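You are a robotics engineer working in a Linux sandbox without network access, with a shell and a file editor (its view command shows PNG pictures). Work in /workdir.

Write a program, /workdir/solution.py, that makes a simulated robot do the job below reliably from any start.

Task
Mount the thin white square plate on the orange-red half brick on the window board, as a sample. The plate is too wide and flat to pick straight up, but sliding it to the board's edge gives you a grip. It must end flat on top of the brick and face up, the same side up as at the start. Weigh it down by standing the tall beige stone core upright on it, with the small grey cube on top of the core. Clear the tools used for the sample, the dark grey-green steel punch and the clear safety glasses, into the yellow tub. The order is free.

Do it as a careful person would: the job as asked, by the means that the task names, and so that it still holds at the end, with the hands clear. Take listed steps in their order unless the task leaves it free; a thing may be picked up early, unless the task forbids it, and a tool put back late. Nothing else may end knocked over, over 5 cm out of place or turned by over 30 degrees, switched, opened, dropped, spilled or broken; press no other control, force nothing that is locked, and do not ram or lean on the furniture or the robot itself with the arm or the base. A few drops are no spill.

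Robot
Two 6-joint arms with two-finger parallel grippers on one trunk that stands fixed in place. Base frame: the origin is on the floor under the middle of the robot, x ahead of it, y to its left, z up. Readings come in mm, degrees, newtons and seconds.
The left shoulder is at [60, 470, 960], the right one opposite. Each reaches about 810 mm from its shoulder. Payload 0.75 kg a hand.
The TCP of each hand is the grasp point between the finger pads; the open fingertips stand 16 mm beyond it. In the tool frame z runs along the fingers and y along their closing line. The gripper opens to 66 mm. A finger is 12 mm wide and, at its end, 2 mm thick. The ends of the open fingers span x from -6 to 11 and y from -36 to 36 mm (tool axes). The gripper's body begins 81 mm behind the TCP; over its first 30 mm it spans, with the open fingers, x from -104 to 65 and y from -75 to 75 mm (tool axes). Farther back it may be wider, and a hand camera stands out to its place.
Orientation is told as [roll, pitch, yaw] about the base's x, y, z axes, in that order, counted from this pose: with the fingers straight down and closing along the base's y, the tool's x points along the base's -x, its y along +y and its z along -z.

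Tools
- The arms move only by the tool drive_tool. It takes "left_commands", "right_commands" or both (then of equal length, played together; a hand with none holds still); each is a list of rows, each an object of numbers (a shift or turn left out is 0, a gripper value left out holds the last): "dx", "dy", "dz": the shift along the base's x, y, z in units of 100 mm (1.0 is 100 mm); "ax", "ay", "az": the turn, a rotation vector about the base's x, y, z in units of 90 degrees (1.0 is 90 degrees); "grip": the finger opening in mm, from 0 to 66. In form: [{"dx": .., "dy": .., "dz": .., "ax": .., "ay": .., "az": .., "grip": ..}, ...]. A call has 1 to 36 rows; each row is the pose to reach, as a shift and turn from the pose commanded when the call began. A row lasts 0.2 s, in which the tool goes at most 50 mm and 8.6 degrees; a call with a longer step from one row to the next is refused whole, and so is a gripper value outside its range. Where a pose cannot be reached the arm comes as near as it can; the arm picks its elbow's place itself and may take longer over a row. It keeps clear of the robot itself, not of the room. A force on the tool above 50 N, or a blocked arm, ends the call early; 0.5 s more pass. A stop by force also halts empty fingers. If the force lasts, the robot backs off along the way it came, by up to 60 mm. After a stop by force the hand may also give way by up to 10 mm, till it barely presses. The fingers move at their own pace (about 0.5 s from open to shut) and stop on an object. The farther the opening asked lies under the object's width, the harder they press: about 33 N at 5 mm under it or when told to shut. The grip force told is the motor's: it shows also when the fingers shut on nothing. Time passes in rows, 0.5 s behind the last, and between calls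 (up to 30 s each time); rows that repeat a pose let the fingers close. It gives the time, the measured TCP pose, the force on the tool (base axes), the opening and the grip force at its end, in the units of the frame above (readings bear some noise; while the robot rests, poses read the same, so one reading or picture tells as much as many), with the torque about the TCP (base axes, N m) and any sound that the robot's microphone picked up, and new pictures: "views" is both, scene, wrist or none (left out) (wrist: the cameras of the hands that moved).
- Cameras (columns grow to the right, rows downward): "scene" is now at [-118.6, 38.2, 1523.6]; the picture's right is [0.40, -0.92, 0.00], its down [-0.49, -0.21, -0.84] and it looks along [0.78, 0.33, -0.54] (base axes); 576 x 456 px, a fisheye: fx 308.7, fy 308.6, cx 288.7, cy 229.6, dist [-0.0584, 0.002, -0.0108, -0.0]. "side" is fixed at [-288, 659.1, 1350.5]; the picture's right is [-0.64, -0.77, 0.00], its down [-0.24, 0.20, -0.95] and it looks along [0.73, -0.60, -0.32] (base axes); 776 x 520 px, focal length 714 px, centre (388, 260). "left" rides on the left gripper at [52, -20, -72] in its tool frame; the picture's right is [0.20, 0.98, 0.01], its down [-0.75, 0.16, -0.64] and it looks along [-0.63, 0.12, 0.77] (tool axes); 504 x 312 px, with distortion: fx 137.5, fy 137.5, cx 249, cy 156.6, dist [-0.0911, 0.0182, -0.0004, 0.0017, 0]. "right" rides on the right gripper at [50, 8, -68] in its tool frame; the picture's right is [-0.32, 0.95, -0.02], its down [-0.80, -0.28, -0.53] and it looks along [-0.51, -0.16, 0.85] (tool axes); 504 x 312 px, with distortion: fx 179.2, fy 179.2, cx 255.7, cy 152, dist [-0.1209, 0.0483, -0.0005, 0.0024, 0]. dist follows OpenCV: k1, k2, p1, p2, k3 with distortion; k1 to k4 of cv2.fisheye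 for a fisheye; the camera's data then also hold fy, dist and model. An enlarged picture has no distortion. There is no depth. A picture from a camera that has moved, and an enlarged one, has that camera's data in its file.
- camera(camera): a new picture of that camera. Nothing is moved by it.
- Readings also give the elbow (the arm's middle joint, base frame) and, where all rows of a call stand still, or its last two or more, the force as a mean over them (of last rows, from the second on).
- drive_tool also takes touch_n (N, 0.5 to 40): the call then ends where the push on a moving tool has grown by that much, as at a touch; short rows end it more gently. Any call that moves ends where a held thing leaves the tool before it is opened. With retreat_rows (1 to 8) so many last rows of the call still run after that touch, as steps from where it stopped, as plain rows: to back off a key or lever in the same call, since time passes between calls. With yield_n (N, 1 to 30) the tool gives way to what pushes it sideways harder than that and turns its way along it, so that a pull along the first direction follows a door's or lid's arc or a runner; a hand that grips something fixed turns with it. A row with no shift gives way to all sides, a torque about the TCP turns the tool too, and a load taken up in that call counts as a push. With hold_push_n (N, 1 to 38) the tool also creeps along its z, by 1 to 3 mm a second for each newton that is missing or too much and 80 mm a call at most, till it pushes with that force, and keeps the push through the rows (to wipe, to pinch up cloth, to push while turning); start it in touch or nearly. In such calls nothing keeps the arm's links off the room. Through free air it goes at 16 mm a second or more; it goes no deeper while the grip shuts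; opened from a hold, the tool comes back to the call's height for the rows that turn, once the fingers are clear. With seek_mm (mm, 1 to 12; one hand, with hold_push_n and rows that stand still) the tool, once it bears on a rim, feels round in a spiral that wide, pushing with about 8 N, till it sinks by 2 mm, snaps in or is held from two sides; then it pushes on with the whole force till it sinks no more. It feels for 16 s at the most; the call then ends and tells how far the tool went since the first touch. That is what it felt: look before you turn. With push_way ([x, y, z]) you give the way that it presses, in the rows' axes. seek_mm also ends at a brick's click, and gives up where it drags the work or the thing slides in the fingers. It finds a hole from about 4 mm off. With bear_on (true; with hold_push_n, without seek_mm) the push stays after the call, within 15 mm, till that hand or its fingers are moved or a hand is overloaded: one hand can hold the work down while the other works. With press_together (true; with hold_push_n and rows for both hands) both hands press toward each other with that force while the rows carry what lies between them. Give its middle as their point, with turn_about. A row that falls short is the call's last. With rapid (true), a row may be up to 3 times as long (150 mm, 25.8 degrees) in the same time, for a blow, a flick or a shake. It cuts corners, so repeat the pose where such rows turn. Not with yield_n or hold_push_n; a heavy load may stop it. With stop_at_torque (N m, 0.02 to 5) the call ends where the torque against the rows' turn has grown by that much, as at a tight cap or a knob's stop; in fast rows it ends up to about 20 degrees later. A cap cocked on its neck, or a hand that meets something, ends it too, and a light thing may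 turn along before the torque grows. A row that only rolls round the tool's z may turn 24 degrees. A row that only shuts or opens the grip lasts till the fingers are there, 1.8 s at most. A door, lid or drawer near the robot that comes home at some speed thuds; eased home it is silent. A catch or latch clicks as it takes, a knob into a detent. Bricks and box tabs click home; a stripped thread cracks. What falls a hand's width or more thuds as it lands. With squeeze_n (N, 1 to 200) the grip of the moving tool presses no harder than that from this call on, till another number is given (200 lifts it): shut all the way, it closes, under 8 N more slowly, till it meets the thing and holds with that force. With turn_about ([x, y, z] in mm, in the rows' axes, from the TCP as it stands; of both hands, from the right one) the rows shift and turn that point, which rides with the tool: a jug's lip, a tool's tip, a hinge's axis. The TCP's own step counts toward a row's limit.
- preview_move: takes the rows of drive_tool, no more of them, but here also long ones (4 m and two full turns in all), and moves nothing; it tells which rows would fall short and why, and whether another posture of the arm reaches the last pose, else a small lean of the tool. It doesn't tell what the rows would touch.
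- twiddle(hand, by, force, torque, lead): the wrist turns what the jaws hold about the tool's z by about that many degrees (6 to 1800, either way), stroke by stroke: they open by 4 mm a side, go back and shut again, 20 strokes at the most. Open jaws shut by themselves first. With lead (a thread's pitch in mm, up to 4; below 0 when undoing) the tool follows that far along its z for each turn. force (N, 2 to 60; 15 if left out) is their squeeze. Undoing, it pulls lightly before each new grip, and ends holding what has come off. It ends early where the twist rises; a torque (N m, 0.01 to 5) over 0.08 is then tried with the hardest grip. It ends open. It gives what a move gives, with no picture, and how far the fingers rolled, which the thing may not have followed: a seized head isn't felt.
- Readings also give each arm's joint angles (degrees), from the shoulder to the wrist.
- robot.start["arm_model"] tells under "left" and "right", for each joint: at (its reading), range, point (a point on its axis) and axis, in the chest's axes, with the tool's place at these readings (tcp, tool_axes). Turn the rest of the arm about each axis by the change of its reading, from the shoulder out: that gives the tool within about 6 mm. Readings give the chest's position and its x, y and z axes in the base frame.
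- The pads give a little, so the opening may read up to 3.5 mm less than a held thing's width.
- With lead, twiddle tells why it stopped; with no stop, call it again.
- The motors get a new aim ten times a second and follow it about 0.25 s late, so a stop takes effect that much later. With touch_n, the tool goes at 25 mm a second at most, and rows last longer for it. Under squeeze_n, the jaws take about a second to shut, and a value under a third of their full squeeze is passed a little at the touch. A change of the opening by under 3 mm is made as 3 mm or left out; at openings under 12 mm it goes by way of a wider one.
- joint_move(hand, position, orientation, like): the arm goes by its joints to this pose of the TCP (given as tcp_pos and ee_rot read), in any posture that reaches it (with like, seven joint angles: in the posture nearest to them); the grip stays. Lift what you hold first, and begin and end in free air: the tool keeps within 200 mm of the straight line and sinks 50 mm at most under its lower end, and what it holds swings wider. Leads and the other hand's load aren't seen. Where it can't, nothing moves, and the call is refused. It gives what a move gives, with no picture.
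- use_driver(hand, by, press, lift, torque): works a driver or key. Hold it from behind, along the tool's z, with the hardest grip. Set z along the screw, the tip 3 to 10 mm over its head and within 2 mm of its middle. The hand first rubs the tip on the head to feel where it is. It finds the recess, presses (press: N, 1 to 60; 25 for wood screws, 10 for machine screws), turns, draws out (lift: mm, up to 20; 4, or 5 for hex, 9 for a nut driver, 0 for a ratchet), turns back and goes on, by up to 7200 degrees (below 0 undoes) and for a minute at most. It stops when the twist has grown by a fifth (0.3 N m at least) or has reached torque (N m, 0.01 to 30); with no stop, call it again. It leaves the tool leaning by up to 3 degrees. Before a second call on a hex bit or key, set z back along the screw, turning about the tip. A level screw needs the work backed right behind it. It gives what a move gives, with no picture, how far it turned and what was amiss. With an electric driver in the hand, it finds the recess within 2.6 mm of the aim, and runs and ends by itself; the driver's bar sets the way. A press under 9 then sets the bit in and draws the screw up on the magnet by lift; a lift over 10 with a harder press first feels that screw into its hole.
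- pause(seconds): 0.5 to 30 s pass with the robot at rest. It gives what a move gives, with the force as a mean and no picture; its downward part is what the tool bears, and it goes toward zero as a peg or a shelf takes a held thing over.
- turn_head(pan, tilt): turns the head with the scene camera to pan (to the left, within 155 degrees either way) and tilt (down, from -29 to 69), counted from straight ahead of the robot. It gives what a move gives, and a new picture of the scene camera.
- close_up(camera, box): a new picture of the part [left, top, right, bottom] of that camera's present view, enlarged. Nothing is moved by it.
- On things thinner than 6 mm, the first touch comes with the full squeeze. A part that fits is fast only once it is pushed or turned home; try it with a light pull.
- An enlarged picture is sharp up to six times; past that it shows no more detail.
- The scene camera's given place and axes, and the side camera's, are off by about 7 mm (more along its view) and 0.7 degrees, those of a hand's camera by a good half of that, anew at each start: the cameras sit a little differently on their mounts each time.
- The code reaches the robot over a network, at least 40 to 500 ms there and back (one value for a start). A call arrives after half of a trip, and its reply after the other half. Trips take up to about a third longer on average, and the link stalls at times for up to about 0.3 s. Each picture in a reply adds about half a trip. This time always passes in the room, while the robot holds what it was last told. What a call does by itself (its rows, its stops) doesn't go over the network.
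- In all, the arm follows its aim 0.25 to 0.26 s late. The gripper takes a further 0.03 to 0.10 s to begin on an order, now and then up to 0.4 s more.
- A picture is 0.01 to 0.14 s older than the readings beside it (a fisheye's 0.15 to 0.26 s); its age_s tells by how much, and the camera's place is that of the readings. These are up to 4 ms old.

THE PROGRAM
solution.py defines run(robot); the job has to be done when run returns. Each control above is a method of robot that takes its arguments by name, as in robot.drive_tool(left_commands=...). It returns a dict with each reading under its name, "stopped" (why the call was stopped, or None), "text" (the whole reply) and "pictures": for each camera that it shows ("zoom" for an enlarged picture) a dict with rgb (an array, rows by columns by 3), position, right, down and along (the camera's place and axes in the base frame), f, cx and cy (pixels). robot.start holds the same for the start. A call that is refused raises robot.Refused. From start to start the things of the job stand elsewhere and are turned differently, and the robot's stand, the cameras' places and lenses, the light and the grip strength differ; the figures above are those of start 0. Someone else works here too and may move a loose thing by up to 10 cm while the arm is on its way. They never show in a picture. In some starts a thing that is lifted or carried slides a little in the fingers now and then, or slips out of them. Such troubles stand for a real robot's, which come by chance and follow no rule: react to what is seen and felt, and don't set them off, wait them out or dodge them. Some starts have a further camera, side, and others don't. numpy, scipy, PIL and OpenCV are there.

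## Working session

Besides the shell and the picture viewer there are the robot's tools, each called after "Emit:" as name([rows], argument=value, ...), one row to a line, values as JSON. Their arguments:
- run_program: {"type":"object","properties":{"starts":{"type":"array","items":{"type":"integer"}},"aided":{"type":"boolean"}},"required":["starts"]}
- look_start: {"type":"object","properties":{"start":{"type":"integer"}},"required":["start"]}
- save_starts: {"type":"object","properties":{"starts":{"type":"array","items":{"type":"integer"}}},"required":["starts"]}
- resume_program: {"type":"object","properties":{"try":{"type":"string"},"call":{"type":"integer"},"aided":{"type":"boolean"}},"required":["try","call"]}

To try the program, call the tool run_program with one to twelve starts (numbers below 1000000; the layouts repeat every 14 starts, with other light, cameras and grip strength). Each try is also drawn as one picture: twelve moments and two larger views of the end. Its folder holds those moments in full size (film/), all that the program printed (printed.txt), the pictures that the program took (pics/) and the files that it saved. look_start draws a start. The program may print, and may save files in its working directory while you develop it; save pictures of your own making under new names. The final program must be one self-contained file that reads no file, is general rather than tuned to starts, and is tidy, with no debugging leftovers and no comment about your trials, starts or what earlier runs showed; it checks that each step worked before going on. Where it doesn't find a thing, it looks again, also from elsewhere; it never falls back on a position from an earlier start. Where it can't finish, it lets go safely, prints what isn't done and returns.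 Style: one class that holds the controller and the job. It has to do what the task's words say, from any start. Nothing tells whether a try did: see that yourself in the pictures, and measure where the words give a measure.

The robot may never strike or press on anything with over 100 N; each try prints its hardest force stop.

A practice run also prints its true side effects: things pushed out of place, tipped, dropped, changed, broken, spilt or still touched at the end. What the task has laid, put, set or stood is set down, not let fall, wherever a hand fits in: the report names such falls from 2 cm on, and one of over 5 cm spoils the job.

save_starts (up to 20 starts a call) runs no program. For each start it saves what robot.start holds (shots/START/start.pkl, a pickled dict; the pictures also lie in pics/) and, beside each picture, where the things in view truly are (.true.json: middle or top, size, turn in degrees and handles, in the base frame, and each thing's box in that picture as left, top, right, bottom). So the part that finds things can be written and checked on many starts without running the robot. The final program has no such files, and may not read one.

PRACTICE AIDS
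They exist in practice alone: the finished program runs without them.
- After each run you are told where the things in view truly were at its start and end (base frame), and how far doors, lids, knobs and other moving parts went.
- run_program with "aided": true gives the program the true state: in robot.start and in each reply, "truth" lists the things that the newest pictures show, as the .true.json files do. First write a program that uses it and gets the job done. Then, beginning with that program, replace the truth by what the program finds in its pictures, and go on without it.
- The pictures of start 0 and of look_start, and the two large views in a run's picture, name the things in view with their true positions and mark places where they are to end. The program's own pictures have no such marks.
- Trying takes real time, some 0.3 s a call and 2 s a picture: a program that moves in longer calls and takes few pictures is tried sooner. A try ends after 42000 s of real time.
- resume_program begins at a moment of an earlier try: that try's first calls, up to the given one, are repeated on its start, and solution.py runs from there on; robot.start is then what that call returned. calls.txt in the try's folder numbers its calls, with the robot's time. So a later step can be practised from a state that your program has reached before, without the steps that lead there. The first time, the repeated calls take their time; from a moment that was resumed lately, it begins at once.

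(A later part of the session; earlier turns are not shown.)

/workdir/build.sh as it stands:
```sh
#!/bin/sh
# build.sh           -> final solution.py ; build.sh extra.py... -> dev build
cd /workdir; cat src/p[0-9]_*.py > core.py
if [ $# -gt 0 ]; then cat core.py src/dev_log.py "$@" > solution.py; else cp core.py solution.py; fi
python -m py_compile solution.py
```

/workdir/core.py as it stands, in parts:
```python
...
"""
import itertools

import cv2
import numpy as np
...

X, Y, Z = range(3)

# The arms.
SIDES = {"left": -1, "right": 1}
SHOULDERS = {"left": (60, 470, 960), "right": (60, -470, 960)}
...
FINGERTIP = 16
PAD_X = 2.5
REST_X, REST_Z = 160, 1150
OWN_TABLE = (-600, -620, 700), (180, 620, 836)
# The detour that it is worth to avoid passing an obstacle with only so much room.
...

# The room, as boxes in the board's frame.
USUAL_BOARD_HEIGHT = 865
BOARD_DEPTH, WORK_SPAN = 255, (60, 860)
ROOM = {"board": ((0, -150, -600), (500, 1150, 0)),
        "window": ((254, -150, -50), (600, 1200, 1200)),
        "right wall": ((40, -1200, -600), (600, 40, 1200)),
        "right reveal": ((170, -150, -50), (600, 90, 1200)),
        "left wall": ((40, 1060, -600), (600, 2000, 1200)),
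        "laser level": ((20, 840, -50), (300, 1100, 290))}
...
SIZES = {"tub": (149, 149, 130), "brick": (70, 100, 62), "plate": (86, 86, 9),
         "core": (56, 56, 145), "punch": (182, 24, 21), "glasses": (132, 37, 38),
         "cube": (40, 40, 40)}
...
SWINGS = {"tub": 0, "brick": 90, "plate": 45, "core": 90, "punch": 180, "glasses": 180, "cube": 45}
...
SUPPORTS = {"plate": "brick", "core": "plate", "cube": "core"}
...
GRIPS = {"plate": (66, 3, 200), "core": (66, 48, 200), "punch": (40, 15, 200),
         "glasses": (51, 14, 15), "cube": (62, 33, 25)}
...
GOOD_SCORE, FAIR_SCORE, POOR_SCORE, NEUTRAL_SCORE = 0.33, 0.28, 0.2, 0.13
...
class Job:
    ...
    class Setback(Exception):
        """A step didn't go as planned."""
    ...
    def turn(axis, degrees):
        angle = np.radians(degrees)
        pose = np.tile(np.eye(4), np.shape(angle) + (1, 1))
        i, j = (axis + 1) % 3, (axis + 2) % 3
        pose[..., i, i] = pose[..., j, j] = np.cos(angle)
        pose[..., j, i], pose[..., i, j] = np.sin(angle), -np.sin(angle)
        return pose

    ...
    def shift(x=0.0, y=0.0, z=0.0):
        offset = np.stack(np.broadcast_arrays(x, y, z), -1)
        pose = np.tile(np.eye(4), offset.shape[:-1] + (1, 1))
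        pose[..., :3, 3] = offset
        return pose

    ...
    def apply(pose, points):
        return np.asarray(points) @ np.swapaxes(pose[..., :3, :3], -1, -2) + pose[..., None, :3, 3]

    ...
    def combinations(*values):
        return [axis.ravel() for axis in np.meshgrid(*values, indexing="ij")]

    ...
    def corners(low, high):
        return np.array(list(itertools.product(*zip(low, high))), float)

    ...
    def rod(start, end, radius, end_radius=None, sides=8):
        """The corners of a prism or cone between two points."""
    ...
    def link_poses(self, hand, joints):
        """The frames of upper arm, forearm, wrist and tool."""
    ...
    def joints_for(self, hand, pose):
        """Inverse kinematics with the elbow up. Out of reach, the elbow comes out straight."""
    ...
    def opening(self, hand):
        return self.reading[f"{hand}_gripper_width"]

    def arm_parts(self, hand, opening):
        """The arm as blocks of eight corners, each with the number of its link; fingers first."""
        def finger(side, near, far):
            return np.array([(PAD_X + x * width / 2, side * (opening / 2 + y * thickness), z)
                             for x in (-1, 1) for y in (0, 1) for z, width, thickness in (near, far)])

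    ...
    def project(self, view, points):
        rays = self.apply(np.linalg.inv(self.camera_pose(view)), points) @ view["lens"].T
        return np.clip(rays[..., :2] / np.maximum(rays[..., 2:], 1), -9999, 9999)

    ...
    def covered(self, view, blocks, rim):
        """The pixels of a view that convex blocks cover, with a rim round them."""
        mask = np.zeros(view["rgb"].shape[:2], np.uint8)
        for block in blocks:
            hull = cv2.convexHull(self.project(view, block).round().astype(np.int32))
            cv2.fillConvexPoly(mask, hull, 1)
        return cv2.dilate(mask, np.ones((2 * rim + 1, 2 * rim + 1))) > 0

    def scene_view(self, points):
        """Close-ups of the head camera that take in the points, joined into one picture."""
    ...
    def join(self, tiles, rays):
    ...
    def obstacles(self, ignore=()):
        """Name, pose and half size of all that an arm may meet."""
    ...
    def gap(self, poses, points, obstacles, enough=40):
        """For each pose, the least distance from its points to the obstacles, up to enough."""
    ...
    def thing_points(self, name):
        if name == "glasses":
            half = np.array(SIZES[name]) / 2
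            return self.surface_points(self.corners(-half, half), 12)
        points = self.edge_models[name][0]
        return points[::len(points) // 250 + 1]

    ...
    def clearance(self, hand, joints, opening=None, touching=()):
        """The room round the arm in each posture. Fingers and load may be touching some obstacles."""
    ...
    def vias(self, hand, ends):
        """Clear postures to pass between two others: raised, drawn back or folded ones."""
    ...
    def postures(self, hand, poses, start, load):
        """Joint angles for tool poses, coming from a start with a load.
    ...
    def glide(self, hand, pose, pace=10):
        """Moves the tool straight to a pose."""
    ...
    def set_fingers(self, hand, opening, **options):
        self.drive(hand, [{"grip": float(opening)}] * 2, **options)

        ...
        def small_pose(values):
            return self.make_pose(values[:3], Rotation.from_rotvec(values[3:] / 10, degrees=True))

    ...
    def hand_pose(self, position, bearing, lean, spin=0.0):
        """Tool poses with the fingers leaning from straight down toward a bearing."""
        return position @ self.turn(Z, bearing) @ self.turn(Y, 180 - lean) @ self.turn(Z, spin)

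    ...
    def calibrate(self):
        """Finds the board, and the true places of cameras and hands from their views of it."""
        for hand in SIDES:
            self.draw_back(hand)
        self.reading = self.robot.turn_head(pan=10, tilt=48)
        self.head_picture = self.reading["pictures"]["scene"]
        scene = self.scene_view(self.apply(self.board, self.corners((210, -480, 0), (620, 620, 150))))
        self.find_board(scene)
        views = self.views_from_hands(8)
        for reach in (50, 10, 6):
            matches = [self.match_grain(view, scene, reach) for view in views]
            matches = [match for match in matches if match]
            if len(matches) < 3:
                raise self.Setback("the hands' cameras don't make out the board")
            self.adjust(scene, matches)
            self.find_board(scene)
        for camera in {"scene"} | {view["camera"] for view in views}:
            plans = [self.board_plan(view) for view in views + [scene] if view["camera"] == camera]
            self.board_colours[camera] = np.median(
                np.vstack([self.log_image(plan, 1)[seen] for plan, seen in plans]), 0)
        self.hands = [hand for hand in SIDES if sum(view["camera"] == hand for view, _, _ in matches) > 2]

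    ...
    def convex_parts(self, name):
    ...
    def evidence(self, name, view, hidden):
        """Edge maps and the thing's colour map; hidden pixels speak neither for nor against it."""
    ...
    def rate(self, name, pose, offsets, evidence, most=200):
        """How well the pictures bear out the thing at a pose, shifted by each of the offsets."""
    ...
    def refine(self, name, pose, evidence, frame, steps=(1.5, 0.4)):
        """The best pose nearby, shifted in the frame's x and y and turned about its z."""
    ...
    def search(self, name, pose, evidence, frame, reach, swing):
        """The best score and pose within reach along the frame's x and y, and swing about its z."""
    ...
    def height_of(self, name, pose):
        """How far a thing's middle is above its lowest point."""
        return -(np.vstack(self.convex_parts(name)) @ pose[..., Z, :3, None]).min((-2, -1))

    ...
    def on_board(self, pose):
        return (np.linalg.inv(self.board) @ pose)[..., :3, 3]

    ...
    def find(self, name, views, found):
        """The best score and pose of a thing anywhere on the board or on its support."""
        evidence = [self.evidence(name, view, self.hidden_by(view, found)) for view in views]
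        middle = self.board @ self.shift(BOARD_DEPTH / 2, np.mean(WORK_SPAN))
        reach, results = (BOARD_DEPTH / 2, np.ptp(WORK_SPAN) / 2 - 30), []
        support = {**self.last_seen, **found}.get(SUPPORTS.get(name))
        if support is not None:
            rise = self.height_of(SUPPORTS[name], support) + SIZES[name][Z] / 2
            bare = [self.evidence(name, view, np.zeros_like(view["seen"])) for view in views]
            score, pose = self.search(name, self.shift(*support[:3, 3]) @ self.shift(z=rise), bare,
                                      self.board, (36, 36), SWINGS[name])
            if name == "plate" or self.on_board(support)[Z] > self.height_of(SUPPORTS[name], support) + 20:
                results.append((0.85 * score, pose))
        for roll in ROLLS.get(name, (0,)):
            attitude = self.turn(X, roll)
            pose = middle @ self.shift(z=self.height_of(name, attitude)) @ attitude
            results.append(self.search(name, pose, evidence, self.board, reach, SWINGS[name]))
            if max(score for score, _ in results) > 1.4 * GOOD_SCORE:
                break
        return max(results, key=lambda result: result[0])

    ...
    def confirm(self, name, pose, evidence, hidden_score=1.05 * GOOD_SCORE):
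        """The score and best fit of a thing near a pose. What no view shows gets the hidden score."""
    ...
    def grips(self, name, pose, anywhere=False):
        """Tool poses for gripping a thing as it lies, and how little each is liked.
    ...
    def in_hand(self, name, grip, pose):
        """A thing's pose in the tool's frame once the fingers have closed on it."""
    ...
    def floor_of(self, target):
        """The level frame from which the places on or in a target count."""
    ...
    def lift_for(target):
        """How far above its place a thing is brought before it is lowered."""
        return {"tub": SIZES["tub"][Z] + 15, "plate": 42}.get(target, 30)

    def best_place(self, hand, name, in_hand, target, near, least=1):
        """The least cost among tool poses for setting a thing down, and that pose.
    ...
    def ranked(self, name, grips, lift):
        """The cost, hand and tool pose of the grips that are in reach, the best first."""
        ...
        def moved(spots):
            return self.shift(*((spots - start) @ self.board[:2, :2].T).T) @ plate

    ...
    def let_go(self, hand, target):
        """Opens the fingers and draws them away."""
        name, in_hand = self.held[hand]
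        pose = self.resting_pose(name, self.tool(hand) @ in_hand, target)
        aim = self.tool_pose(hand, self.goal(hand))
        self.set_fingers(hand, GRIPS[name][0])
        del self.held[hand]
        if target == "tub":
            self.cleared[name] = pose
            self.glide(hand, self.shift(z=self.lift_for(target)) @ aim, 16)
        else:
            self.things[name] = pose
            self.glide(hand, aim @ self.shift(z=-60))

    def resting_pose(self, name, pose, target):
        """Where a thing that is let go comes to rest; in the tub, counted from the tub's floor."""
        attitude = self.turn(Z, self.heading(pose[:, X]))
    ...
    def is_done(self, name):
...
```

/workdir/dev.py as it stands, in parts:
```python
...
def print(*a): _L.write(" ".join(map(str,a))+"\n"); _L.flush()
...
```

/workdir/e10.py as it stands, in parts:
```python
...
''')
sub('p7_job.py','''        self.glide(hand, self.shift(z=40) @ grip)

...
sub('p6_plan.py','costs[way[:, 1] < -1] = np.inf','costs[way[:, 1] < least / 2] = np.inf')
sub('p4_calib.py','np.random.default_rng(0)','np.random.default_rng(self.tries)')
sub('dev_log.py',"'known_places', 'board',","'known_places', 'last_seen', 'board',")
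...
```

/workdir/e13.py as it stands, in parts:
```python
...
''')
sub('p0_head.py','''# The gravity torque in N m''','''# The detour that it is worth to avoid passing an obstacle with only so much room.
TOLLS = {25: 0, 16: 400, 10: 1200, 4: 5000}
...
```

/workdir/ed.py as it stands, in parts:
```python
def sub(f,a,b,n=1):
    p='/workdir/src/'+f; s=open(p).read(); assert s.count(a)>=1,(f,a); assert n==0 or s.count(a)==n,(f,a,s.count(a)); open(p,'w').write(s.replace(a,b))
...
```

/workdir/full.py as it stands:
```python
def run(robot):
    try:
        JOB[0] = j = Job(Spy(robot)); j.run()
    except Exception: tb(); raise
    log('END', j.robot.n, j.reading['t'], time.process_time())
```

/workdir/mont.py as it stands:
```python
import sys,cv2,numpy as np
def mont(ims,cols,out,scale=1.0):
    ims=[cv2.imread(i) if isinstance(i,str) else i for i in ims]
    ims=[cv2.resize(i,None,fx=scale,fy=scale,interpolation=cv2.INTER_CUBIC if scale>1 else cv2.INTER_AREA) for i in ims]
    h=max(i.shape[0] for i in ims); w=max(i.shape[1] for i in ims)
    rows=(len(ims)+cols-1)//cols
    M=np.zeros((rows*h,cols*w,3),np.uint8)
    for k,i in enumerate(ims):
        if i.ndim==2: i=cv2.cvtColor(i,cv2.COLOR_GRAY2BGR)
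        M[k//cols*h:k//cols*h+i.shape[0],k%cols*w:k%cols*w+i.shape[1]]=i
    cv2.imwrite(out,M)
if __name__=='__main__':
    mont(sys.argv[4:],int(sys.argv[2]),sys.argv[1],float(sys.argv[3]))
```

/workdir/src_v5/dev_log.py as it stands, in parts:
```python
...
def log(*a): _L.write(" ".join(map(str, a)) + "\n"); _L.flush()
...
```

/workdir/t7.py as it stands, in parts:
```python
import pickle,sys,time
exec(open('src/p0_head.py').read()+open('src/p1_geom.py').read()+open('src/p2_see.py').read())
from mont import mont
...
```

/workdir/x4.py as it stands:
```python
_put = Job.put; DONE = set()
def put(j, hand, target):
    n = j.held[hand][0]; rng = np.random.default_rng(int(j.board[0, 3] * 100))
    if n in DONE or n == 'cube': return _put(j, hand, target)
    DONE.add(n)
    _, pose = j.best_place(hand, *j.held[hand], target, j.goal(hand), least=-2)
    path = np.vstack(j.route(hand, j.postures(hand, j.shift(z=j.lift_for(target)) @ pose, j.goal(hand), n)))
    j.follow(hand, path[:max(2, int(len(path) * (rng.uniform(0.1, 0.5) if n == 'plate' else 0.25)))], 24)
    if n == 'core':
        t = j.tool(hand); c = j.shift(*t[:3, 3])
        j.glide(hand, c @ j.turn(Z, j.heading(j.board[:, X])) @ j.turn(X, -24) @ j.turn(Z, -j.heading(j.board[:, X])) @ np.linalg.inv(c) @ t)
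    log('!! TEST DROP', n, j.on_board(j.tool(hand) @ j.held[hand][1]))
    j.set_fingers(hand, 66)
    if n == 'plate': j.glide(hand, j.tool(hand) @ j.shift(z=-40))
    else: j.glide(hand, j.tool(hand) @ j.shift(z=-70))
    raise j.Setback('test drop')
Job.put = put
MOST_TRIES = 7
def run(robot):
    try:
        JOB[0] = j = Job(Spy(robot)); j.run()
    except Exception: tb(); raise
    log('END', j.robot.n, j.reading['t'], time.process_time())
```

Emit:
run_program(starts=[48,49,52,55], aided=true)

```text
start 48: the program ran to its end; ended at 995 s after 375 calls; force stops 0; side effects: core sample tipped; core sample was dropped, not set down; picture: runs/027_start48/film.png
truly, at the start (base frame, mm): safety glasses middle [286.0, 203.0, 884.0], turned -87.0 degrees; rinsing tub middle [402.0, 402.0, 930.0], turned 82.0 degrees; masonry punch middle [370.0, 221.0, 875.0], turned -82.0 degrees; blank face plate middle [365.0, 51.0, 870.0], turned 76.0 degrees; half brick middle [350.0, -81.0, 896.0], turned -55.0 degrees; stone core middle [477.0, -25.0, 938.0], turned -134.0 degrees; cement mortar cube middle [473.0, 127.0, 885.0], turned -126.0 degrees; long batten middle [302.0, -1007.0, 978.0], turned -85.0 degrees; yellow card middle [260.0, 501.0, 866.0], its own corners [[232.0, 526.0, 865.0], [237.0, 471.0, 865.0], [287.0, 475.0, 865.0], [282.0, 530.0, 865.0]], 100% lying open; front window right casement middle [595.0, 64.0, 1447.0], turned to 0.0 degrees (shut 0.0, open 75.0)
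truly, at the end (base frame, mm): safety glasses middle [384.0, 372.0, 935.0], turned -51.0 degrees; rinsing tub middle [403.0, 399.0, 930.0], turned 81.0 degrees; masonry punch middle [408.0, 396.0, 939.0], turned -42.0 degrees; blank face plate middle [349.0, -78.0, 932.0], turned 68.0 degrees; half brick middle [342.0, -80.0, 896.0], turned -53.0 degrees; stone core middle [421.0, -132.0, 893.0], turned -11.0 degrees; cement mortar cube middle [473.0, 127.0, 885.0], turned -126.0 degrees; yellow card middle [260.0, 501.0, 866.0], its own corners [[232.0, 526.0, 865.0], [237.0, 471.0, 865.0], [287.0, 475.0, 865.0], [282.0, 530.0, 865.0]], 100% lying open; laser level middle [334.0, 642.0, 986.0], turned -99.0 degrees; offcut of red cord middle [297.0, 759.0, 870.0]
truly, parts that move: front window right casement turns from 0 (shut) to 75 (open) degrees: 0 at the start, 0 to 0 on the way, 0 at the end; laser level head turns from 0 (shut) to 360 (open) degrees: 0 at the start, 0 to 0 on the way, 0 at the end; laser level power button slides from 0 (shut) to 3 (open) mm: -0 at the start, -0 to -0 on the way, -0 at the end; front window left casement turns from 0 (shut) to 75 (open) degrees: 0 at the start, 0 to 0 on the way, 0 at the end
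Setback: test drop
Setback: test drop
Setback: lost sight of the glasses
Setback: test drop
Setback: test drop
Setback: no hand gets at the core
Setback: no hand gets at the core
Setback: no hand gets at the core
Setback: no hand gets at the core
Setback: no hand gets at the core
Not in place: core, cube.

start 49: the program ran to its end; ended at 1089 s after 392 calls; force stops 0; side effects: core sample tipped; core sample was dropped, not set down; picture: runs/027_start49/film.png
truly, at the start (base frame, mm): safety glasses middle [343.0, 227.0, 892.0], turned 74.0 degrees; rinsing tub middle [472.0, 443.0, 938.0], turned -93.0 degrees; masonry punch middle [413.0, 261.0, 883.0], turned -90.0 degrees; blank face plate middle [481.0, 97.0, 878.0], turned 76.0 degrees; half brick middle [342.0, -30.0, 904.0], turned -2.0 degrees; stone core middle [482.0, 6.0, 945.0], turned 104.0 degrees; cement mortar cube middle [528.0, 245.0, 893.0], turned 173.0 degrees; scrap of red barrier tape middle [434.0, -128.0, 879.0], its own corners [[353.0, -120.0, 873.0], [364.0, -170.0, 877.0], [513.0, -138.0, 875.0], [504.0, -89.0, 873.0]], 81% lying open
truly, at the end (base frame, mm): safety glasses middle [445.0, 418.0, 943.0], turned -65.0 degrees; rinsing tub middle [473.0, 440.0, 938.0], turned -93.0 degrees; masonry punch middle [477.0, 435.0, 947.0], turned -48.0 degrees; blank face plate middle [347.0, -30.0, 940.0], turned 30.0 degrees; half brick middle [342.0, -30.0, 904.0], turned -2.0 degrees; stone core middle [532.0, 24.0, 900.0], turned 178.0 degrees; cement mortar cube middle [529.0, 244.0, 893.0], turned 171.0 degrees; yellow card middle [363.0, 559.0, 874.0], its own corners [[339.0, 588.0, 873.0], [337.0, 533.0, 873.0], [387.0, 531.0, 873.0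], [389.0, 586.0, 873.0]], 100% lying open; laser level head middle [458.0, 690.0, 1028.0], turned to 0.0 degrees (shut 0.0, open 360.0); laser level middle [453.0, 691.0, 994.0], turned -106.0 degrees
truly, parts that move: laser level head turns from 0 (shut) to 360 (open) degrees: 0 at the start, 0 to 0 on the way, 0 at the end; laser level power button slides from 0 (shut) to 3 (open) mm: -0 at the start, -0 to -0 on the way, -0 at the end; front window left casement turns from 0 (shut) to 75 (open) degrees: 0 at the start, 0 to 0 on the way, 0 at the end; front window right casement turns from 0 (shut) to 75 (open) degrees: 0 at the start, 0 to 0 on the way, 0 at the end
Setback: test drop
Setback: test drop
Setback: test drop
Setback: test drop
Setback: no hand gets at the core
Setback: no hand gets at the core
Setback: no hand gets at the core
Setback: no hand gets at the core
Setback: no hand gets at the core
Not in place: core, cube.

start 52: the program ran to its end; ended at 1216 s after 490 calls; force stops 0; side effects: core sample tipped; red tape was pushed out of place; picture: runs/027_start52/film.png
truly, at the start (base frame, mm): safety glasses middle [352.0, 98.0, 878.0], turned -90.0 degrees; rinsing tub middle [466.0, 304.0, 924.0], turned -167.0 degrees; masonry punch middle [414.0, 131.0, 869.0], turned -84.0 degrees; blank face plate middle [331.0, -41.0, 864.0], turned 158.0 degrees; half brick middle [339.0, -148.0, 890.0], turned 87.0 degrees; stone core middle [456.0, -32.0, 931.0], turned 6.0 degrees; cement mortar cube middle [507.0, 134.0, 879.0], turned -159.0 degrees; yellow card middle [351.0, 434.0, 860.0], its own corners [[328.0, 463.0, 859.0], [324.0, 408.0, 859.0], [374.0, 404.0, 859.0], [378.0, 459.0, 859.0]], 100%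 lying open
truly, at the end (base frame, mm): safety glasses middle [435.0, 285.0, 929.0], turned -83.0 degrees; rinsing tub middle [466.0, 301.0, 924.0], turned -167.0 degrees; masonry punch middle [467.0, 295.0, 932.0], turned -68.0 degrees; blank face plate middle [342.0, -147.0, 926.0], turned 132.0 degrees; half brick middle [339.0, -148.0, 890.0], turned 87.0 degrees; stone core middle [342.0, -148.0, 1003.0], turned -165.0 degrees; cement mortar cube middle [338.0, -145.0, 1095.0], turned 109.0 degrees; yellow card middle [351.0, 434.0, 860.0], its own corners [[328.0, 463.0, 859.0], [324.0, 408.0, 859.0], [374.0, 404.0, 859.0], [378.0, 459.0, 859.0]], 100% lying open; laser level power button middle [382.0, 583.0, 901.0], slid to -0.0 (shut 0.0, open 3.0); laser level middle [446.0, 562.0, 980.0], turned -108.0 degrees; offcut of red cord middle [435.0, 665.0, 864.0]
truly, parts that move: laser level power button slides from 0 (shut) to 3 (open) mm: -0 at the start, -0 to -0 on the way, -0 at the end; laser level head turns from 0 (shut) to 360 (open) degrees: 0 at the start, 0 to 0 on the way, 0 at the end; front window right casement turns from 0 (shut) to 75 (open) degrees: 0 at the start, 0 to 0 on the way, 0 at the end; front window left casement turns from 0 (shut) to 75 (open) degrees: 0 at the start, 0 to 0 on the way, 0 at the end
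Setback: someone has moved the punch
Setback: test drop
Setback: test drop
Setback: test drop
Setback: test drop
The job is done.

start 55: the program ran to its end; ended at 1071 s after 433 calls; force stops 0; side effects: core sample tipped; red tape was pushed out of place; picture: runs/027_start55/film.png
truly, at the start (base frame, mm): safety glasses middle [353.0, 160.0, 889.0], turned 91.0 degrees; rinsing tub middle [402.0, 403.0, 935.0], turned -94.0 degrees; masonry punch middle [412.0, 207.0, 880.0], turned -90.0 degrees; blank face plate middle [476.0, 84.0, 874.0], turned -138.0 degrees; half brick middle [390.0, -51.0, 901.0], turned -84.0 degrees; stone core middle [543.0, -18.0, 942.0], turned 0.0 degrees; cement mortar cube middle [473.0, 234.0, 890.0], turned 119.0 degrees; yellow card middle [301.0, 510.0, 871.0], its own corners [[273.0, 534.0, 870.0], [279.0, 480.0, 870.0], [329.0, 485.0, 870.0], [323.0, 540.0, 870.0]], 100% lying open; laser level head middle [377.0, 652.0, 1025.0], turned to 0.0 degrees (shut 0.0, open 360.0); laser level middle [372.0, 653.0, 990.0], turned -98.0 degrees; scrap of red barrier tape middle [469.0, -161.0, 875.0], its own corners [[389.0, -164.0, 870.0], [407.0, -212.0, 874.0], [550.0, -159.0, 872.0], [533.0, -112.0, 870.0]], 81% lying open
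truly, at the end (base frame, mm): safety glasses middle [376.0, 429.0, 940.0], turned 62.0 degrees; rinsing tub middle [403.0, 407.0, 935.0], turned -95.0 degrees; masonry punch middle [407.0, 411.0, 943.0], turned 48.0 degrees; blank face plate middle [392.0, -51.0, 936.0], turned -152.0 degrees; half brick middle [387.0, -51.0, 901.0], turned -86.0 degrees; stone core middle [392.0, -50.0, 1013.0], turned -171.0 degrees; cement mortar cube middle [386.0, -48.0, 1106.0], turned 30.0 degrees; laser level head middle [377.0, 652.0, 1025.0], turned to 0.0 degrees (shut 0.0, open 360.0); yellow card middle [301.0, 510.0, 871.0], its own corners [[273.0, 534.0, 870.0], [279.0, 480.0, 870.0], [329.0, 485.0, 870.0], [323.0, 540.0, 870.0]], 100% lying open; laser level middle [372.0, 653.0, 990.0], turned -98.0 degrees; offcut of red cord middle [353.0, 766.0, 875.0]
truly, parts that move: laser level head turns from 0 (shut) to 360 (open) degrees: 0 at the start, 0 to 0 on the way, 0 at the end; laser level power button slides from 0 (shut) to 3 (open) mm: -0 at the start, -0 to -0 on the way, -0 at the end; front window right casement turns from 0 (shut) to 75 (open) degrees: 0 at the start, 0 to 0 on the way, 0 at the end; front window left casement turns from 0 (shut) to 75 (open) degrees: 0 at the start, 0 to 0 on the way, 0 at the end
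Setback: test drop
Setback: test drop
Setback: test drop
Setback: test drop
The job is done.
```

```bash
cd /workdir; ./build.sh full.py; for s in 52 55 48 49; do echo "== $s"; sed -n '/TEST DROP core/,$p' runs/027_start$s/log.txt | grep '^PICK\|^PUT\|^SLIDE\|~ truth\|^!!\|^SURVEY' | sed 's/tub.*\(cor\[[^]]*\]e\[[^]]*\]....\).*/\1/' | cut -c1-100 | sed 's/  */ /g; s/\. / /g' | head -14 | tr '\n' ';'; echo; done; python - <<'E'
from mont import *
import glob,re
ims=[]
for s in (52,55,48,49):
    t=open(f'runs/027_start{s}/log.txt').read().split('TEST DROP core')[1]; ks=re.findall(r'SURVEY (\d+)',t)
    for k in (ks[0],ks[-1]) if s>50 else ks[:1]:
        i=cv2.imread(f'runs/027_start{s}/d{k}_survey.jpg'); ims.append(i[150:,-900:])
mont(ims,3,'v/a.png',0.55)
E
```

```text
== 52
!! TEST DROP core [171 315.1 134.6];!! SETBACK in advance test drop;SURVEY 394 cpu401 cor[180 217 28]e[-4 4 1]0.46;SLIDE core [-63.9 187.3];PICK core left b-76 l45; ~ truth 409 core moved [-64 187 0.] tilt 90; ~ truth 409 tape moved [ 22 142 0.] tilt None; ~ truth 410 core moved [5 1 0.] tilt 90; ~ truth 411 core moved [ 2 1 -1.] tilt 90;SURVEY 417 cpu421 cor[109 400 28]e[-5 3 1]0.62;PICK core left b-75 l25;PUT core plate;SURVEY 455 cpu451 cor[ 72 218 144]e[-6 3 0]0.54;PICK cube left b20 l50;
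== 55
!! TEST DROP core [204.9 237.6 133.9]; ~ truth 325 brick moved [-3 0 0.] tilt 0; ~ truth 325 tape moved [-22 24 -2.] tilt None;!! SETBACK in advance test drop;SURVEY 334 cpu307 cor[147 227 28]e[ 3 1 -1]0.42;SLIDE core [ -6.5 131.5];PICK core left b-75 l45; ~ truth 349 core moved [ -4 131 0.] tilt 90; ~ truth 349 tape moved [ 15 121 5.] tilt None;SURVEY 357 cpu330 cor[158 357 27]e[ 2 0 -2]0.64;PICK core left b-85 l25; ~ truth 372 tape moved [-1 -2 -2.] tilt None;PUT core plate;SURVEY 396 cpu371 cor[ 70 234 144]e[0 1 0]0.55;
== 48
!! TEST DROP core [202.4 250.9 134.2]; ~ truth 352 plate moved [-6 1 0.] tilt 0; ~ truth 352 brick moved [-8 1 0.] tilt 0; ~ truth 352 tape moved [-8 4 -1.] tilt None;!! SETBACK in advance test drop;SURVEY 360 cpu381 cor[152 157 28]e[0 1 1]0.51;!! SETBACK in best_slide no hand gets at the core;SURVEY 363 cpu398 cor[152 157 28]e[0 0 1]0.55;!! SETBACK in best_slide no hand gets at the core;SURVEY 366 cpu414 cor[152 157 28]e[0 0 1]0.55;!! SETBACK in best_slide no hand gets at the core;SURVEY 369 cpu430 cor[152 157 28]e[0 1 1]0.54;!! SETBACK in best_slide no hand gets at the core;SURVEY 372 cpu446 cor[152 157 28]e[0 0 1]0.55;
== 49
!! TEST DROP core [159.2 236.5 123.1];!! SETBACK in advance test drop;SURVEY 377 cpu386 cor[230 268 28]e[-3 4 2]0.57;!! SETBACK in best_slide no hand gets at the core;SURVEY 380 cpu401 cor[230 268 28]e[-3 4 2]0.57;!! SETBACK in best_slide no hand gets at the core;SURVEY 383 cpu417 cor[230 268 28]e[-3 4 2]0.57;!! SETBACK in best_slide no hand gets at the core;SURVEY 386 cpu430 cor[230 268 28]e[-3 4 2]0.57;!! SETBACK in best_slide no hand gets at the core;SURVEY 389 cpu445 cor[230 268 28]e[-3 4 2]0.57;!! SETBACK in best_slide no hand gets at the core;SURVEY 392 cpu460 cor[230 268 28]e[-3 4 2]0.57;
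```

View /workdir/v/a.png

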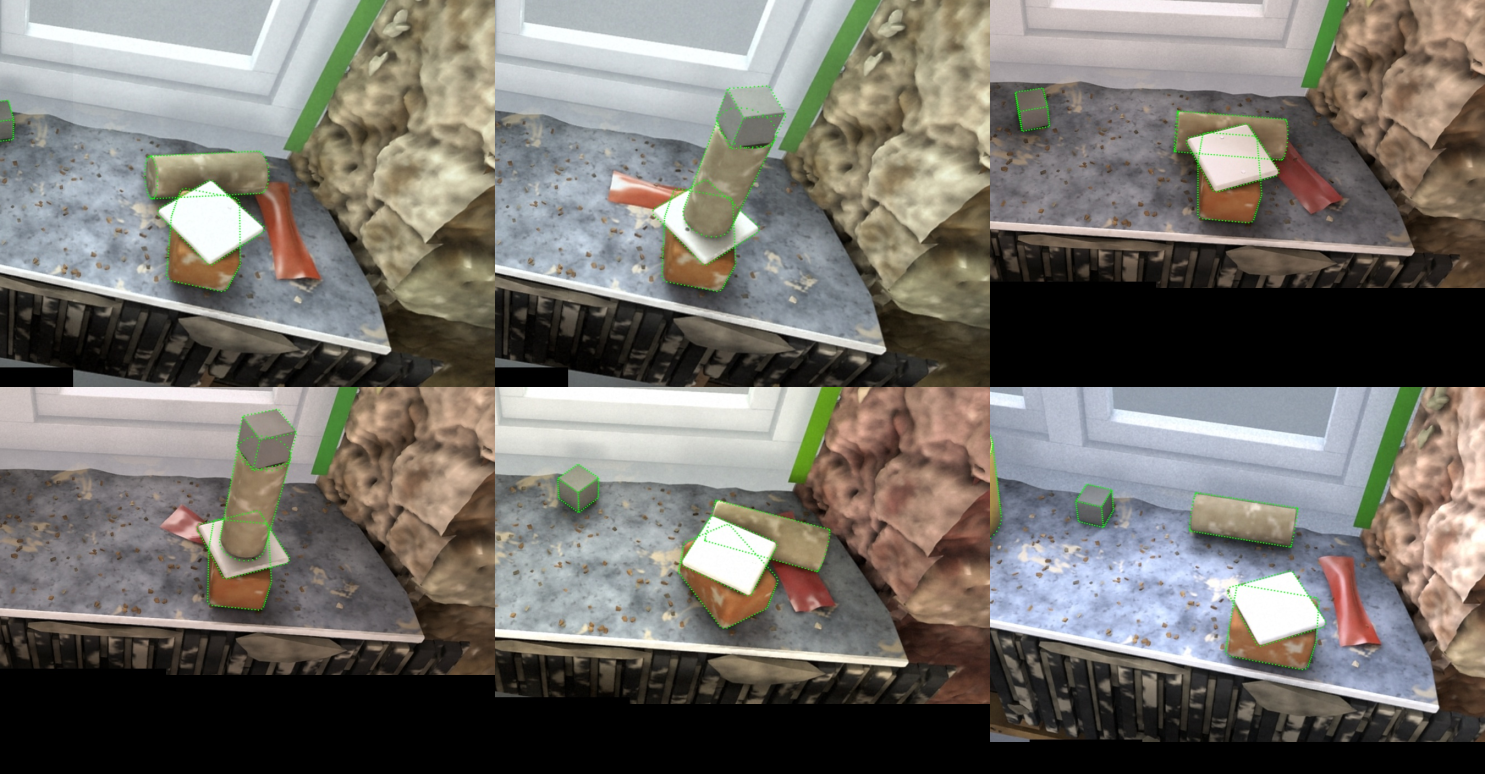

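```bash
cd /workdir; cat > e14.py <<'E'
from ed import *
sub('p7_job.py','''            self.glide(hand, self.shift(z=self.lift_for(target)) @ aim, 16)
''','''            self.glide(hand, self.shift(z=self.lift_for(target)) @ aim, 16)
            self.set_fingers(hand, 0)
            if self.opening(hand) >= GRIPS[name][1]:
                del self.cleared[name]
                self.held[hand] = name, in_hand
                raise self.Setback(f"the {name} stuck between the fingers")
''')
sub('p4_calib.py','if len(matches) < 3:','if len(matches) < 5:')
E
PYTHONPATH=/workdir python e14.py; awk 'length>100 {print FILENAME":"FNR": "$0}' src/p*.py | sed 's/^src\/p//; s/_[a-z]*.py//; s/:  */: /'; python -m pyflakes core.py 2>&1 | head; python -m pycodestyle --version
```

```text
1:105: for x in (-1, 1) for y in (0, 1) for z, width, thickness in (near, far)])
1:109: blocks = [finger(side, *ends) for ends in ((knuckle, tip), (root, knuckle)) for side in (-1, 1)]
2:67: seen &= ~self.covered(view, [self.apply(links[link], block) for link, block in parts], 3)
3:19: boxes = [("table", np.eye(4), OWN_TABLE)] + [(name, self.board, ROOM[name]) for name in ROOM]
3:70: """The room round the arm in each posture. Fingers and load may be touching some obstacles."""
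3:71: links, everything, others = self.link_poses(hand, joints), self.obstacles(), self.obstacles(touching)
3:88: return end[..., :3, 3] - start[..., :3, 3], Rotation.from_matrix(turn).as_rotvec(degrees=True)
3:96: poses[:, :3, :3] = Rotation.from_rotvec(shares * turn, degrees=True).as_matrix() @ start[:3, :3]
3:138: """What a leg costs for being tight. Near the ends of its route it may be as tight as they."""
3:332: angles = Rotation.from_matrix((aim @ self.turn(Y, 180))[:3, :3]).as_euler("xyz", degrees=True)
3:338: """Brings a hand to rest while the room is unknown: toward the trunk first, then sideways."""
4:14: slopes, starts = self.combinations(np.arange(-0.3, 0.3, 0.004), np.arange(30, len(xs) - 30, 2))
4:67: """Fits the errors of the arms and the cameras' mounts, and the board's height, to matched spots."""
4:76: self.joint_errors[hand], self.mount_errors[hand] = 2 * own[0], small_pose(4 * own[1])
4:91: y, bearing, lean, spin, distance = np.random.default_rng(self.tries).uniform(*ranges.T, (12000, 5)).T
4:122: scene = self.scene_view(self.apply(self.board, self.corners((210, -480, 0), (620, 620, 150))))
4:136: self.hands = [hand for hand in SIDES if sum(view["camera"] == hand for view, _, _ in matches) > 2]
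5:19: return [self.rod(a, b, radius) for radius, line in wires for a, b in zip(line, line[1:])]
5:21: return [np.vstack([self.corners(-inner, inner) for inner in half - bevel * (1 - np.eye(3))])]
5:49: step = self.project(view, edge + directions[shown] @ pose[:3, :3].T) - self.project(view, edge)
5:93: seen = cv2.erode((view["seen"] & ~hidden).astype(np.uint8), np.ones((5, 5)), borderValue=0) > 0
5:121: offsets = np.transpose(self.combinations(*[np.arange(-4, 5) * step] * 2)) @ frame[:3, :2].T
5:147: scores = np.array([np.concatenate([self.rate(name, each, strip, coarse, 50) for strip in strips])
5:157: return self.refine(name, max(found, key=lambda each: each[0])[1], evidence, frame, (1.0, 0.3))
5:172: blocks = [self.apply(pose, np.vstack(self.convex_parts(name))) for name, pose in things.items()]
5:186: if name == "plate" or self.on_board(support)[Z] > self.height_of(SUPPORTS[name], support) + 20:
5:209: """The score and best fit of a thing near a pose. What no view shows gets the hidden score."""
5:247: self.cleared.update({name: pose for name, pose in self.dropped.items() if name not in found})
5:258: _, rival = self.search(name, across, evidence, self.board, (BOARD_DEPTH / 2, 110), SWINGS[name])
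5:260: if np.linalg.norm((rival - pose)[:3, 3]) > 12 and rival_score > max(GOOD_SCORE, 1.15 * score):
6:5: """How awkward tool poses are, with the ways up and back from them; infinite if impossible."""
6:16: room[free] = np.minimum(room[free], self.clearance(hand, stage[free], opening, touching))
6:50: bearing, lean, spot, askew, height = self.combinations(bearings, leans, spots, askews, heights)
6:58: return grips, np.abs(np.abs(lean) - 30) / slanting + (askew / 7) ** 2 + (height - heights[0]) / 7
6:62: slant, pitch, spin = self.combinations(np.arange(-55, 56, 5), np.arange(2, 33, 3), (-90, 90))
6:151: """Poses over the tub's floor, each lowered till the thing nearly meets the tub or its content."""
6:156: local = self.apply(np.linalg.inv(pose) @ self.floor_of("tub"), np.stack([x, y, z], -1))
6:197: """Poses that lay the plate's far rim on the brick while the lower finger stays beside it."""
6:206: poses = self.turn(Z, bearing) @ self.turn(Y, 90 + pitch) @ self.turn(Z, 90 * np.sign(in_hand[Y, Z]))
6:258: return sorted((option for option in options if option[0] < np.inf), key=lambda option: option[0])
6:265: lifted = self.postures(hand, self.shift(z=40) @ grip, self.joints_for(hand, grip), name)
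6:266: more = self.best_place(hand, name, self.in_hand(name, grip, pose), target, lifted)[0]
6:275: for cost, hand, grip in self.ranked(name, self.grips(name, self.things[name], anywhere=True), 0)[:48:3]:
6:302: gaps = self.gap(moved(np.transpose(self.combinations(xs, ys))), self.thing_points("plate")[::3],
6:306: cells = np.clip(np.linspace(begin, end, 40) / 3 + 0.5, 0, np.array(gaps.shape) - 1).astype(int)
6:318: options.append((np.min(costs) + toils.min(), toils.min(), vias[toils.argmin()], end))
6:329: """The shift that brings the plate as near to the brick's middle as the other things allow."""
6:343: starts = self.hand_pose(tips @ self.shift(*spot), bearing, lean) @ self.shift(-PAD_X, 0, -FINGERTIP)
7:174: if not {name, support} <= set(self.things) or (support in SUPPORTS and not self.is_done(support)):
7:222: """Empties a hand after a setback: its load goes to its place, the board, or straight down."""
python3.13: No module named pyflakes
python3.13: No module named pycodestyle
```

```bash
cd /workdir; cp -r src src_v6; ./build.sh full.py; cp core.py v/core_before.py; cat > e15.py <<'EOF'
import glob,textwrap
# (file, first line, number of lines) -> replacement, indented like the first line unless it starts with '|'
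R={
(1,104,2):'''return np.array([(PAD_X + x * width / 2, side * (opening / 2 + y * thickness), z)
                 for x in (-1, 1) for y in (0, 1) for z, width, thickness in ends])''',
(1,109,1):'''blocks = [finger(side, ends)
          for ends in ((knuckle, tip), (root, knuckle)) for side in (-1, 1)]''',
(2,66,2):'''blocks = [self.apply(links[link], block)
          for link, block in self.arm_parts(hand, self.opening(hand))]
seen &= ~self.covered(view, blocks, 3)''',
(3,19,1):'''boxes = [("table", np.eye(4), OWN_TABLE)]
boxes += [(name, self.board, box) for name, box in ROOM.items()]''',
(3,70,2):'''"""The room round the arm in each posture. Fingers and load may touch some obstacles."""
links = self.link_poses(hand, joints)
everything, others = self.obstacles(), self.obstacles(touching)''',
(3,87,2):'''turn = Rotation.from_matrix(end[..., :3, :3] @ np.swapaxes(start[..., :3, :3], -1, -2))
return end[..., :3, 3] - start[..., :3, 3], turn.as_rotvec(degrees=True)''',
(3,96,1):'''turns = Rotation.from_rotvec(shares * turn, degrees=True)
poses[:, :3, :3] = turns.as_matrix() @ start[:3, :3]''',
(3,138,1):'''"""What a leg costs for being tight. Near the route's ends it may be as tight as they."""''',
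(3,332,1):'''attitude = Rotation.from_matrix((aim @ self.turn(Y, 180))[:3, :3])
angles = attitude.as_euler("xyz", degrees=True)''',
(3,338,1):'''"""Brings a hand to rest while the room is unknown: toward the trunk, then sideways."""''',
(4,14,1):'''slopes, starts = self.combinations(np.arange(-0.3, 0.3, 0.004), range(30, len(xs) - 30, 2))''',
(4,67,1):'''"""Fits the errors of arms and camera mounts, and the board's height, to matched spots."""''',
(4,74,4):'''for hand, (joints, mount, base) in zip(SIDES, values[7:].reshape(2, 3, 6)):
    shoulder = self.shift(*SHOULDERS[hand])
    self.joint_errors[hand], self.mount_errors[hand] = 2 * joints, small_pose(4 * mount)
    self.base_errors[hand] = shoulder @ small_pose(4 * base) @ np.linalg.inv(shoulder)''',
(4,91,1):'''samples = np.random.default_rng(self.tries).uniform(*ranges.T, (12000, 5))
y, bearing, lean, spin, distance = samples.T''',
(4,122,1):'''scene = self.scene_view(self.corners(*SPACE_AHEAD))''',
(4,136,1):'''matched = [view["camera"] for view, _, _ in matches]
self.hands = [hand for hand in SIDES if matched.count(hand) > 2]''',
(5,19,1):'''return [self.rod(start, end, radius)
        for radius, line in wires for start, end in zip(line, line[1:])]''',
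(5,21,1):'''slabs = half - bevel * (1 - np.eye(3))
return [np.vstack([self.corners(-slab, slab) for slab in slabs])]''',
(5,48,2):'''edge, farther = self.apply(pose, [points[shown], (points + directions)[shown]])
step = self.project(view, farther) - self.project(view, edge)''',
(5,93,1):'''seen = cv2.erode(np.uint8(view["seen"] & ~hidden), np.ones((5, 5)), borderValue=0) > 0''',
(5,121,1):'''shifts = np.arange(-4, 5) * step
offsets = np.transpose(self.combinations(shifts, shifts)) @ frame[:3, :2].T''',
(5,147,1):'''scores = np.array([np.hstack([self.rate(name, each, strip, coarse, 50) for strip in strips])''',
(5,157,1):'''return self.refine(name, max(found, key=FIRST)[1], evidence, frame, (1.0, 0.3))''',
(5,172,1):'''blocks = [self.apply(pose, np.vstack(self.convex_parts(name)))
          for name, pose in things.items()]''',
(5,181,7):'''if support is not None:
    half = self.height_of(SUPPORTS[name], support)
    if name == "plate" or self.on_board(support)[Z] > half + 20:
        top = self.shift(*support[:3, 3]) @ self.shift(z=half + SIZES[name][Z] / 2)
        bare = [self.evidence(name, view, np.zeros_like(view["seen"])) for view in views]
        score, pose = self.search(name, top, bare, self.board, (36, 36), SWINGS[name])
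        results.append((0.85 * score, pose))''',
(5,209,1):'''"""The score and best fit of a thing near a pose. What is hidden gets the hidden score."""''',
(5,247,1):'''self.cleared.update({name: at for name, at in self.dropped.items() if name not in found})''',
(5,258,3):'''reach = BOARD_DEPTH / 2, 110
_, rival = self.search(name, across, evidence, self.board, reach, SWINGS[name])
rival_score, rival = self.confirm(name, rival, evidence, NEUTRAL_SCORE)
elsewhere = np.linalg.norm((rival - pose)[:3, 3]) > 12
if elsewhere and rival_score > max(GOOD_SCORE, 1.15 * score):''',
(6,5,1):'''"""How awkward tool poses and the ways up and back from them are; infinite if blocked."""''',
(6,16,1):'''gaps = self.clearance(hand, stage[free], opening, touching)
room[free] = np.minimum(room[free], gaps)''',
(6,50,1):'''bearing, lean, spot, askew, height = self.combinations(
    bearings, leans, spots, askews, heights)''',
(6,58,1):'''costs = np.abs(np.abs(lean) - 30) / slanting + (askew / 7) ** 2 + (height - heights[0]) / 7
return grips, costs''',
(6,62,1):'''slant, pitch, spin = self.combinations(range(-55, 56, 5), range(2, 33, 3), (-90, 90))''',
(6,151,1):'''"""Poses over the tub's floor, lowered till the thing nearly meets tub or content."""''',
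(6,156,1):'''local = self.apply(np.linalg.inv(pose) @ self.floor_of("tub"), cells)''',
(6,153,1):'''cells = np.stack([x, y, z], -1)
taken = (np.hypot(x, y) > SIZES["tub"][X] / 2) & (z < SIZES["tub"][Z])''',
(6,197,1):'''"""Poses that lay the plate's far rim on the brick, with the lower finger beside it."""''',
(6,206,1):'''face_up = self.turn(Z, 90 * np.sign(in_hand[Y, Z]))
poses = self.turn(Z, bearing) @ self.turn(Y, 90 + pitch) @ face_up''',
(6,258,1):'''return sorted((option for option in options if option[0] < np.inf), key=FIRST)''',
(6,265,2):'''start, in_hand = self.joints_for(hand, grip), self.in_hand(name, grip, pose)
lifted = self.postures(hand, self.shift(z=40) @ grip, start, name)
more, _ = self.best_place(hand, name, in_hand, target, lifted)''',
(6,275,1):'''grips = self.grips(name, self.things[name], anywhere=True)
for cost, hand, grip in self.ranked(name, grips, 0)[:48:3]:''',
(6,302,2):'''poses = moved(np.transpose(self.combinations(xs, ys)))
gaps = self.gap(poses, self.thing_points("plate")[::3],
                self.obstacles(("board", "table", "plate"))).reshape(len(xs), len(ys))''',
(6,306,1):'''cells = np.int32(np.linspace(begin, end, 40) / 3 + 0.5)
cells = np.clip(cells, 0, np.array(gaps.shape) - 1)''',
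(6,318,1):'''via = vias[toils.argmin()]
options.append((np.min(costs) + toils.min(), toils.min(), via, end))''',
(6,329,1):'''"""The shift that brings the plate as near to the brick's middle as other things allow."""''',
(6,343,1):'''starts = self.hand_pose(tips @ self.shift(*spot), bearing, lean) @ self.shift(*TIPS_TO_TCP)''',
(7,174,1):'''if support in SUPPORTS and not self.is_done(support):
    return False
if name not in self.things or support not in self.things:''',
(7,222,1):'''"""Empties a hand after a setback: onto the load's place, the board, or what is below."""''',
}
for (f,a,n),t in sorted(R.items(),reverse=True):
    p=glob.glob(f'/workdir/src/p{f}_*.py')[0]; L=open(p).read().split('\n'); ind=L[a-1][:len(L[a-1])-len(L[a-1].lstrip())]
    L[a-1:a-1+n]=textwrap.indent(t,ind).split('\n'); open(p,'w').write('\n'.join(L))
from ed import *
import re
sub('p1_geom.py','def finger(side, near, far):','def finger(side, ends):')
sub('p0_head.py','import itertools\n','import itertools\nimport operator\n')
sub('p0_head.py','X, Y, Z = range(3)\n','X, Y, Z = range(3)\nFIRST = operator.itemgetter(0)\n')
sub('p0_head.py','PAD_X = 2.5\n','PAD_X = 2.5\nTIPS_TO_TCP = -PAD_X, 0, -FINGERTIP\n')
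sub('p0_head.py','''# The room, as boxes in the board's frame.
USUAL_BOARD_HEIGHT = 865
''','''# Where the search for the board begins.
USUAL_BOARD_HEIGHT = 865
SPACE_AHEAD = (210, -480, USUAL_BOARD_HEIGHT), (620, 620, USUAL_BOARD_HEIGHT + 150)

# The room, as boxes in the board's frame.
''')
for f in glob.glob('/workdir/src/p[1-7]*.py'):
    s=open(f).read(); s=re.sub(r'key=lambda (\w+): \1\[0\]','key=FIRST',s).replace('self.shift(-PAD_X, 0, -FINGERTIP)','self.shift(*TIPS_TO_TCP)'); open(f,'w').write(s)
EOF
PYTHONPATH=/workdir python e15.py; ./build.sh full.py; awk 'length>100' core.py; diff v/core_before.py core.py | grep -c '^<'; diff v/core_before.py core.py | grep '^<' | awk 'length<=102' | cut -c1-110 | sed 's/  */ /g'
python - <<'E'
import ast,re
s=open('/workdir/core.py').read(); t=ast.parse(s)
cls=[n for n in t.body if isinstance(n,ast.ClassDef)][0]
print('no doc:',[n.name for n in cls.body if isinstance(n,ast.FunctionDef) and not ast.get_docstring(n)])
print('unused:',[n.name for n in cls.body if isinstance(n,ast.FunctionDef) and len(re.findall(r'\.'+n.name+r'\b',s))==0],[c for c in set(re.findall(r'\b[A-Z_]{3,}\b',s)) if len(re.findall(r'\b'+c+r'\b',s))<2])
E
```

```text
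67
< # The room, as boxes in the board's frame.
< def finger(side, near, far):
< parts = self.arm_parts(hand, self.opening(hand))
< turn = end[..., :3, :3] @ np.swapaxes(start[..., :3, :3], -1, -2)
< for hand, own in zip(SIDES, values[7:].reshape(2, 3, 6)):
< self.base_errors[hand] = shoulder @ small_pose(4 * own[2]) @ np.linalg.inv(shoulder)
< edge = self.apply(pose, points[shown])
< rise = self.height_of(SUPPORTS[name], support) + SIZES[name][Z] / 2
< bare = [self.evidence(name, view, np.zeros_like(view["seen"])) for view in views]
< score, pose = self.search(name, self.shift(*support[:3, 3]) @ self.shift(z=rise), bare,
< self.board, (36, 36), SWINGS[name])
< return max(results, key=lambda result: result[0])
< key=lambda option: option[0])
< grips = self.hand_pose(tips, 0, lean) @ self.shift(-PAD_X, 0, -FINGERTIP)
< @ self.shift(-PAD_X, 0, -FINGERTIP))
< for cost, toils, via, end in sorted(options, key=lambda option: option[0])[:12]:
< cost, *plan = min(options, key=lambda option: option[0])
no doc: ['__init__', 'turn', 'shift', 'make_pose', 'apply', 'combinations', 'corners', 'tool_pose', 'read_pose', 'read_joints', 'tool', 'opening', 'told_pose', 'lens', 'project', 'unproject', 'join', 'surface_points', 'tub_content', 'thing_points', 'load', 'miss', 'set_fingers', 'rest_pose', 'rest', 'board_plan', 'views_from_hands', 'convex_parts', 'log_image', 'on_board', 'hidden_by', 'board_view', 'heading', 'places_on_spot', 'back_out', 'pick', 'is_done', 'run']
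unused: ['__init__'] ['DIST_HUBER', 'RANSAC', 'TM_CCOEFF_NORMED', 'INTER_NEAREST', 'INTER_LINEAR']
```

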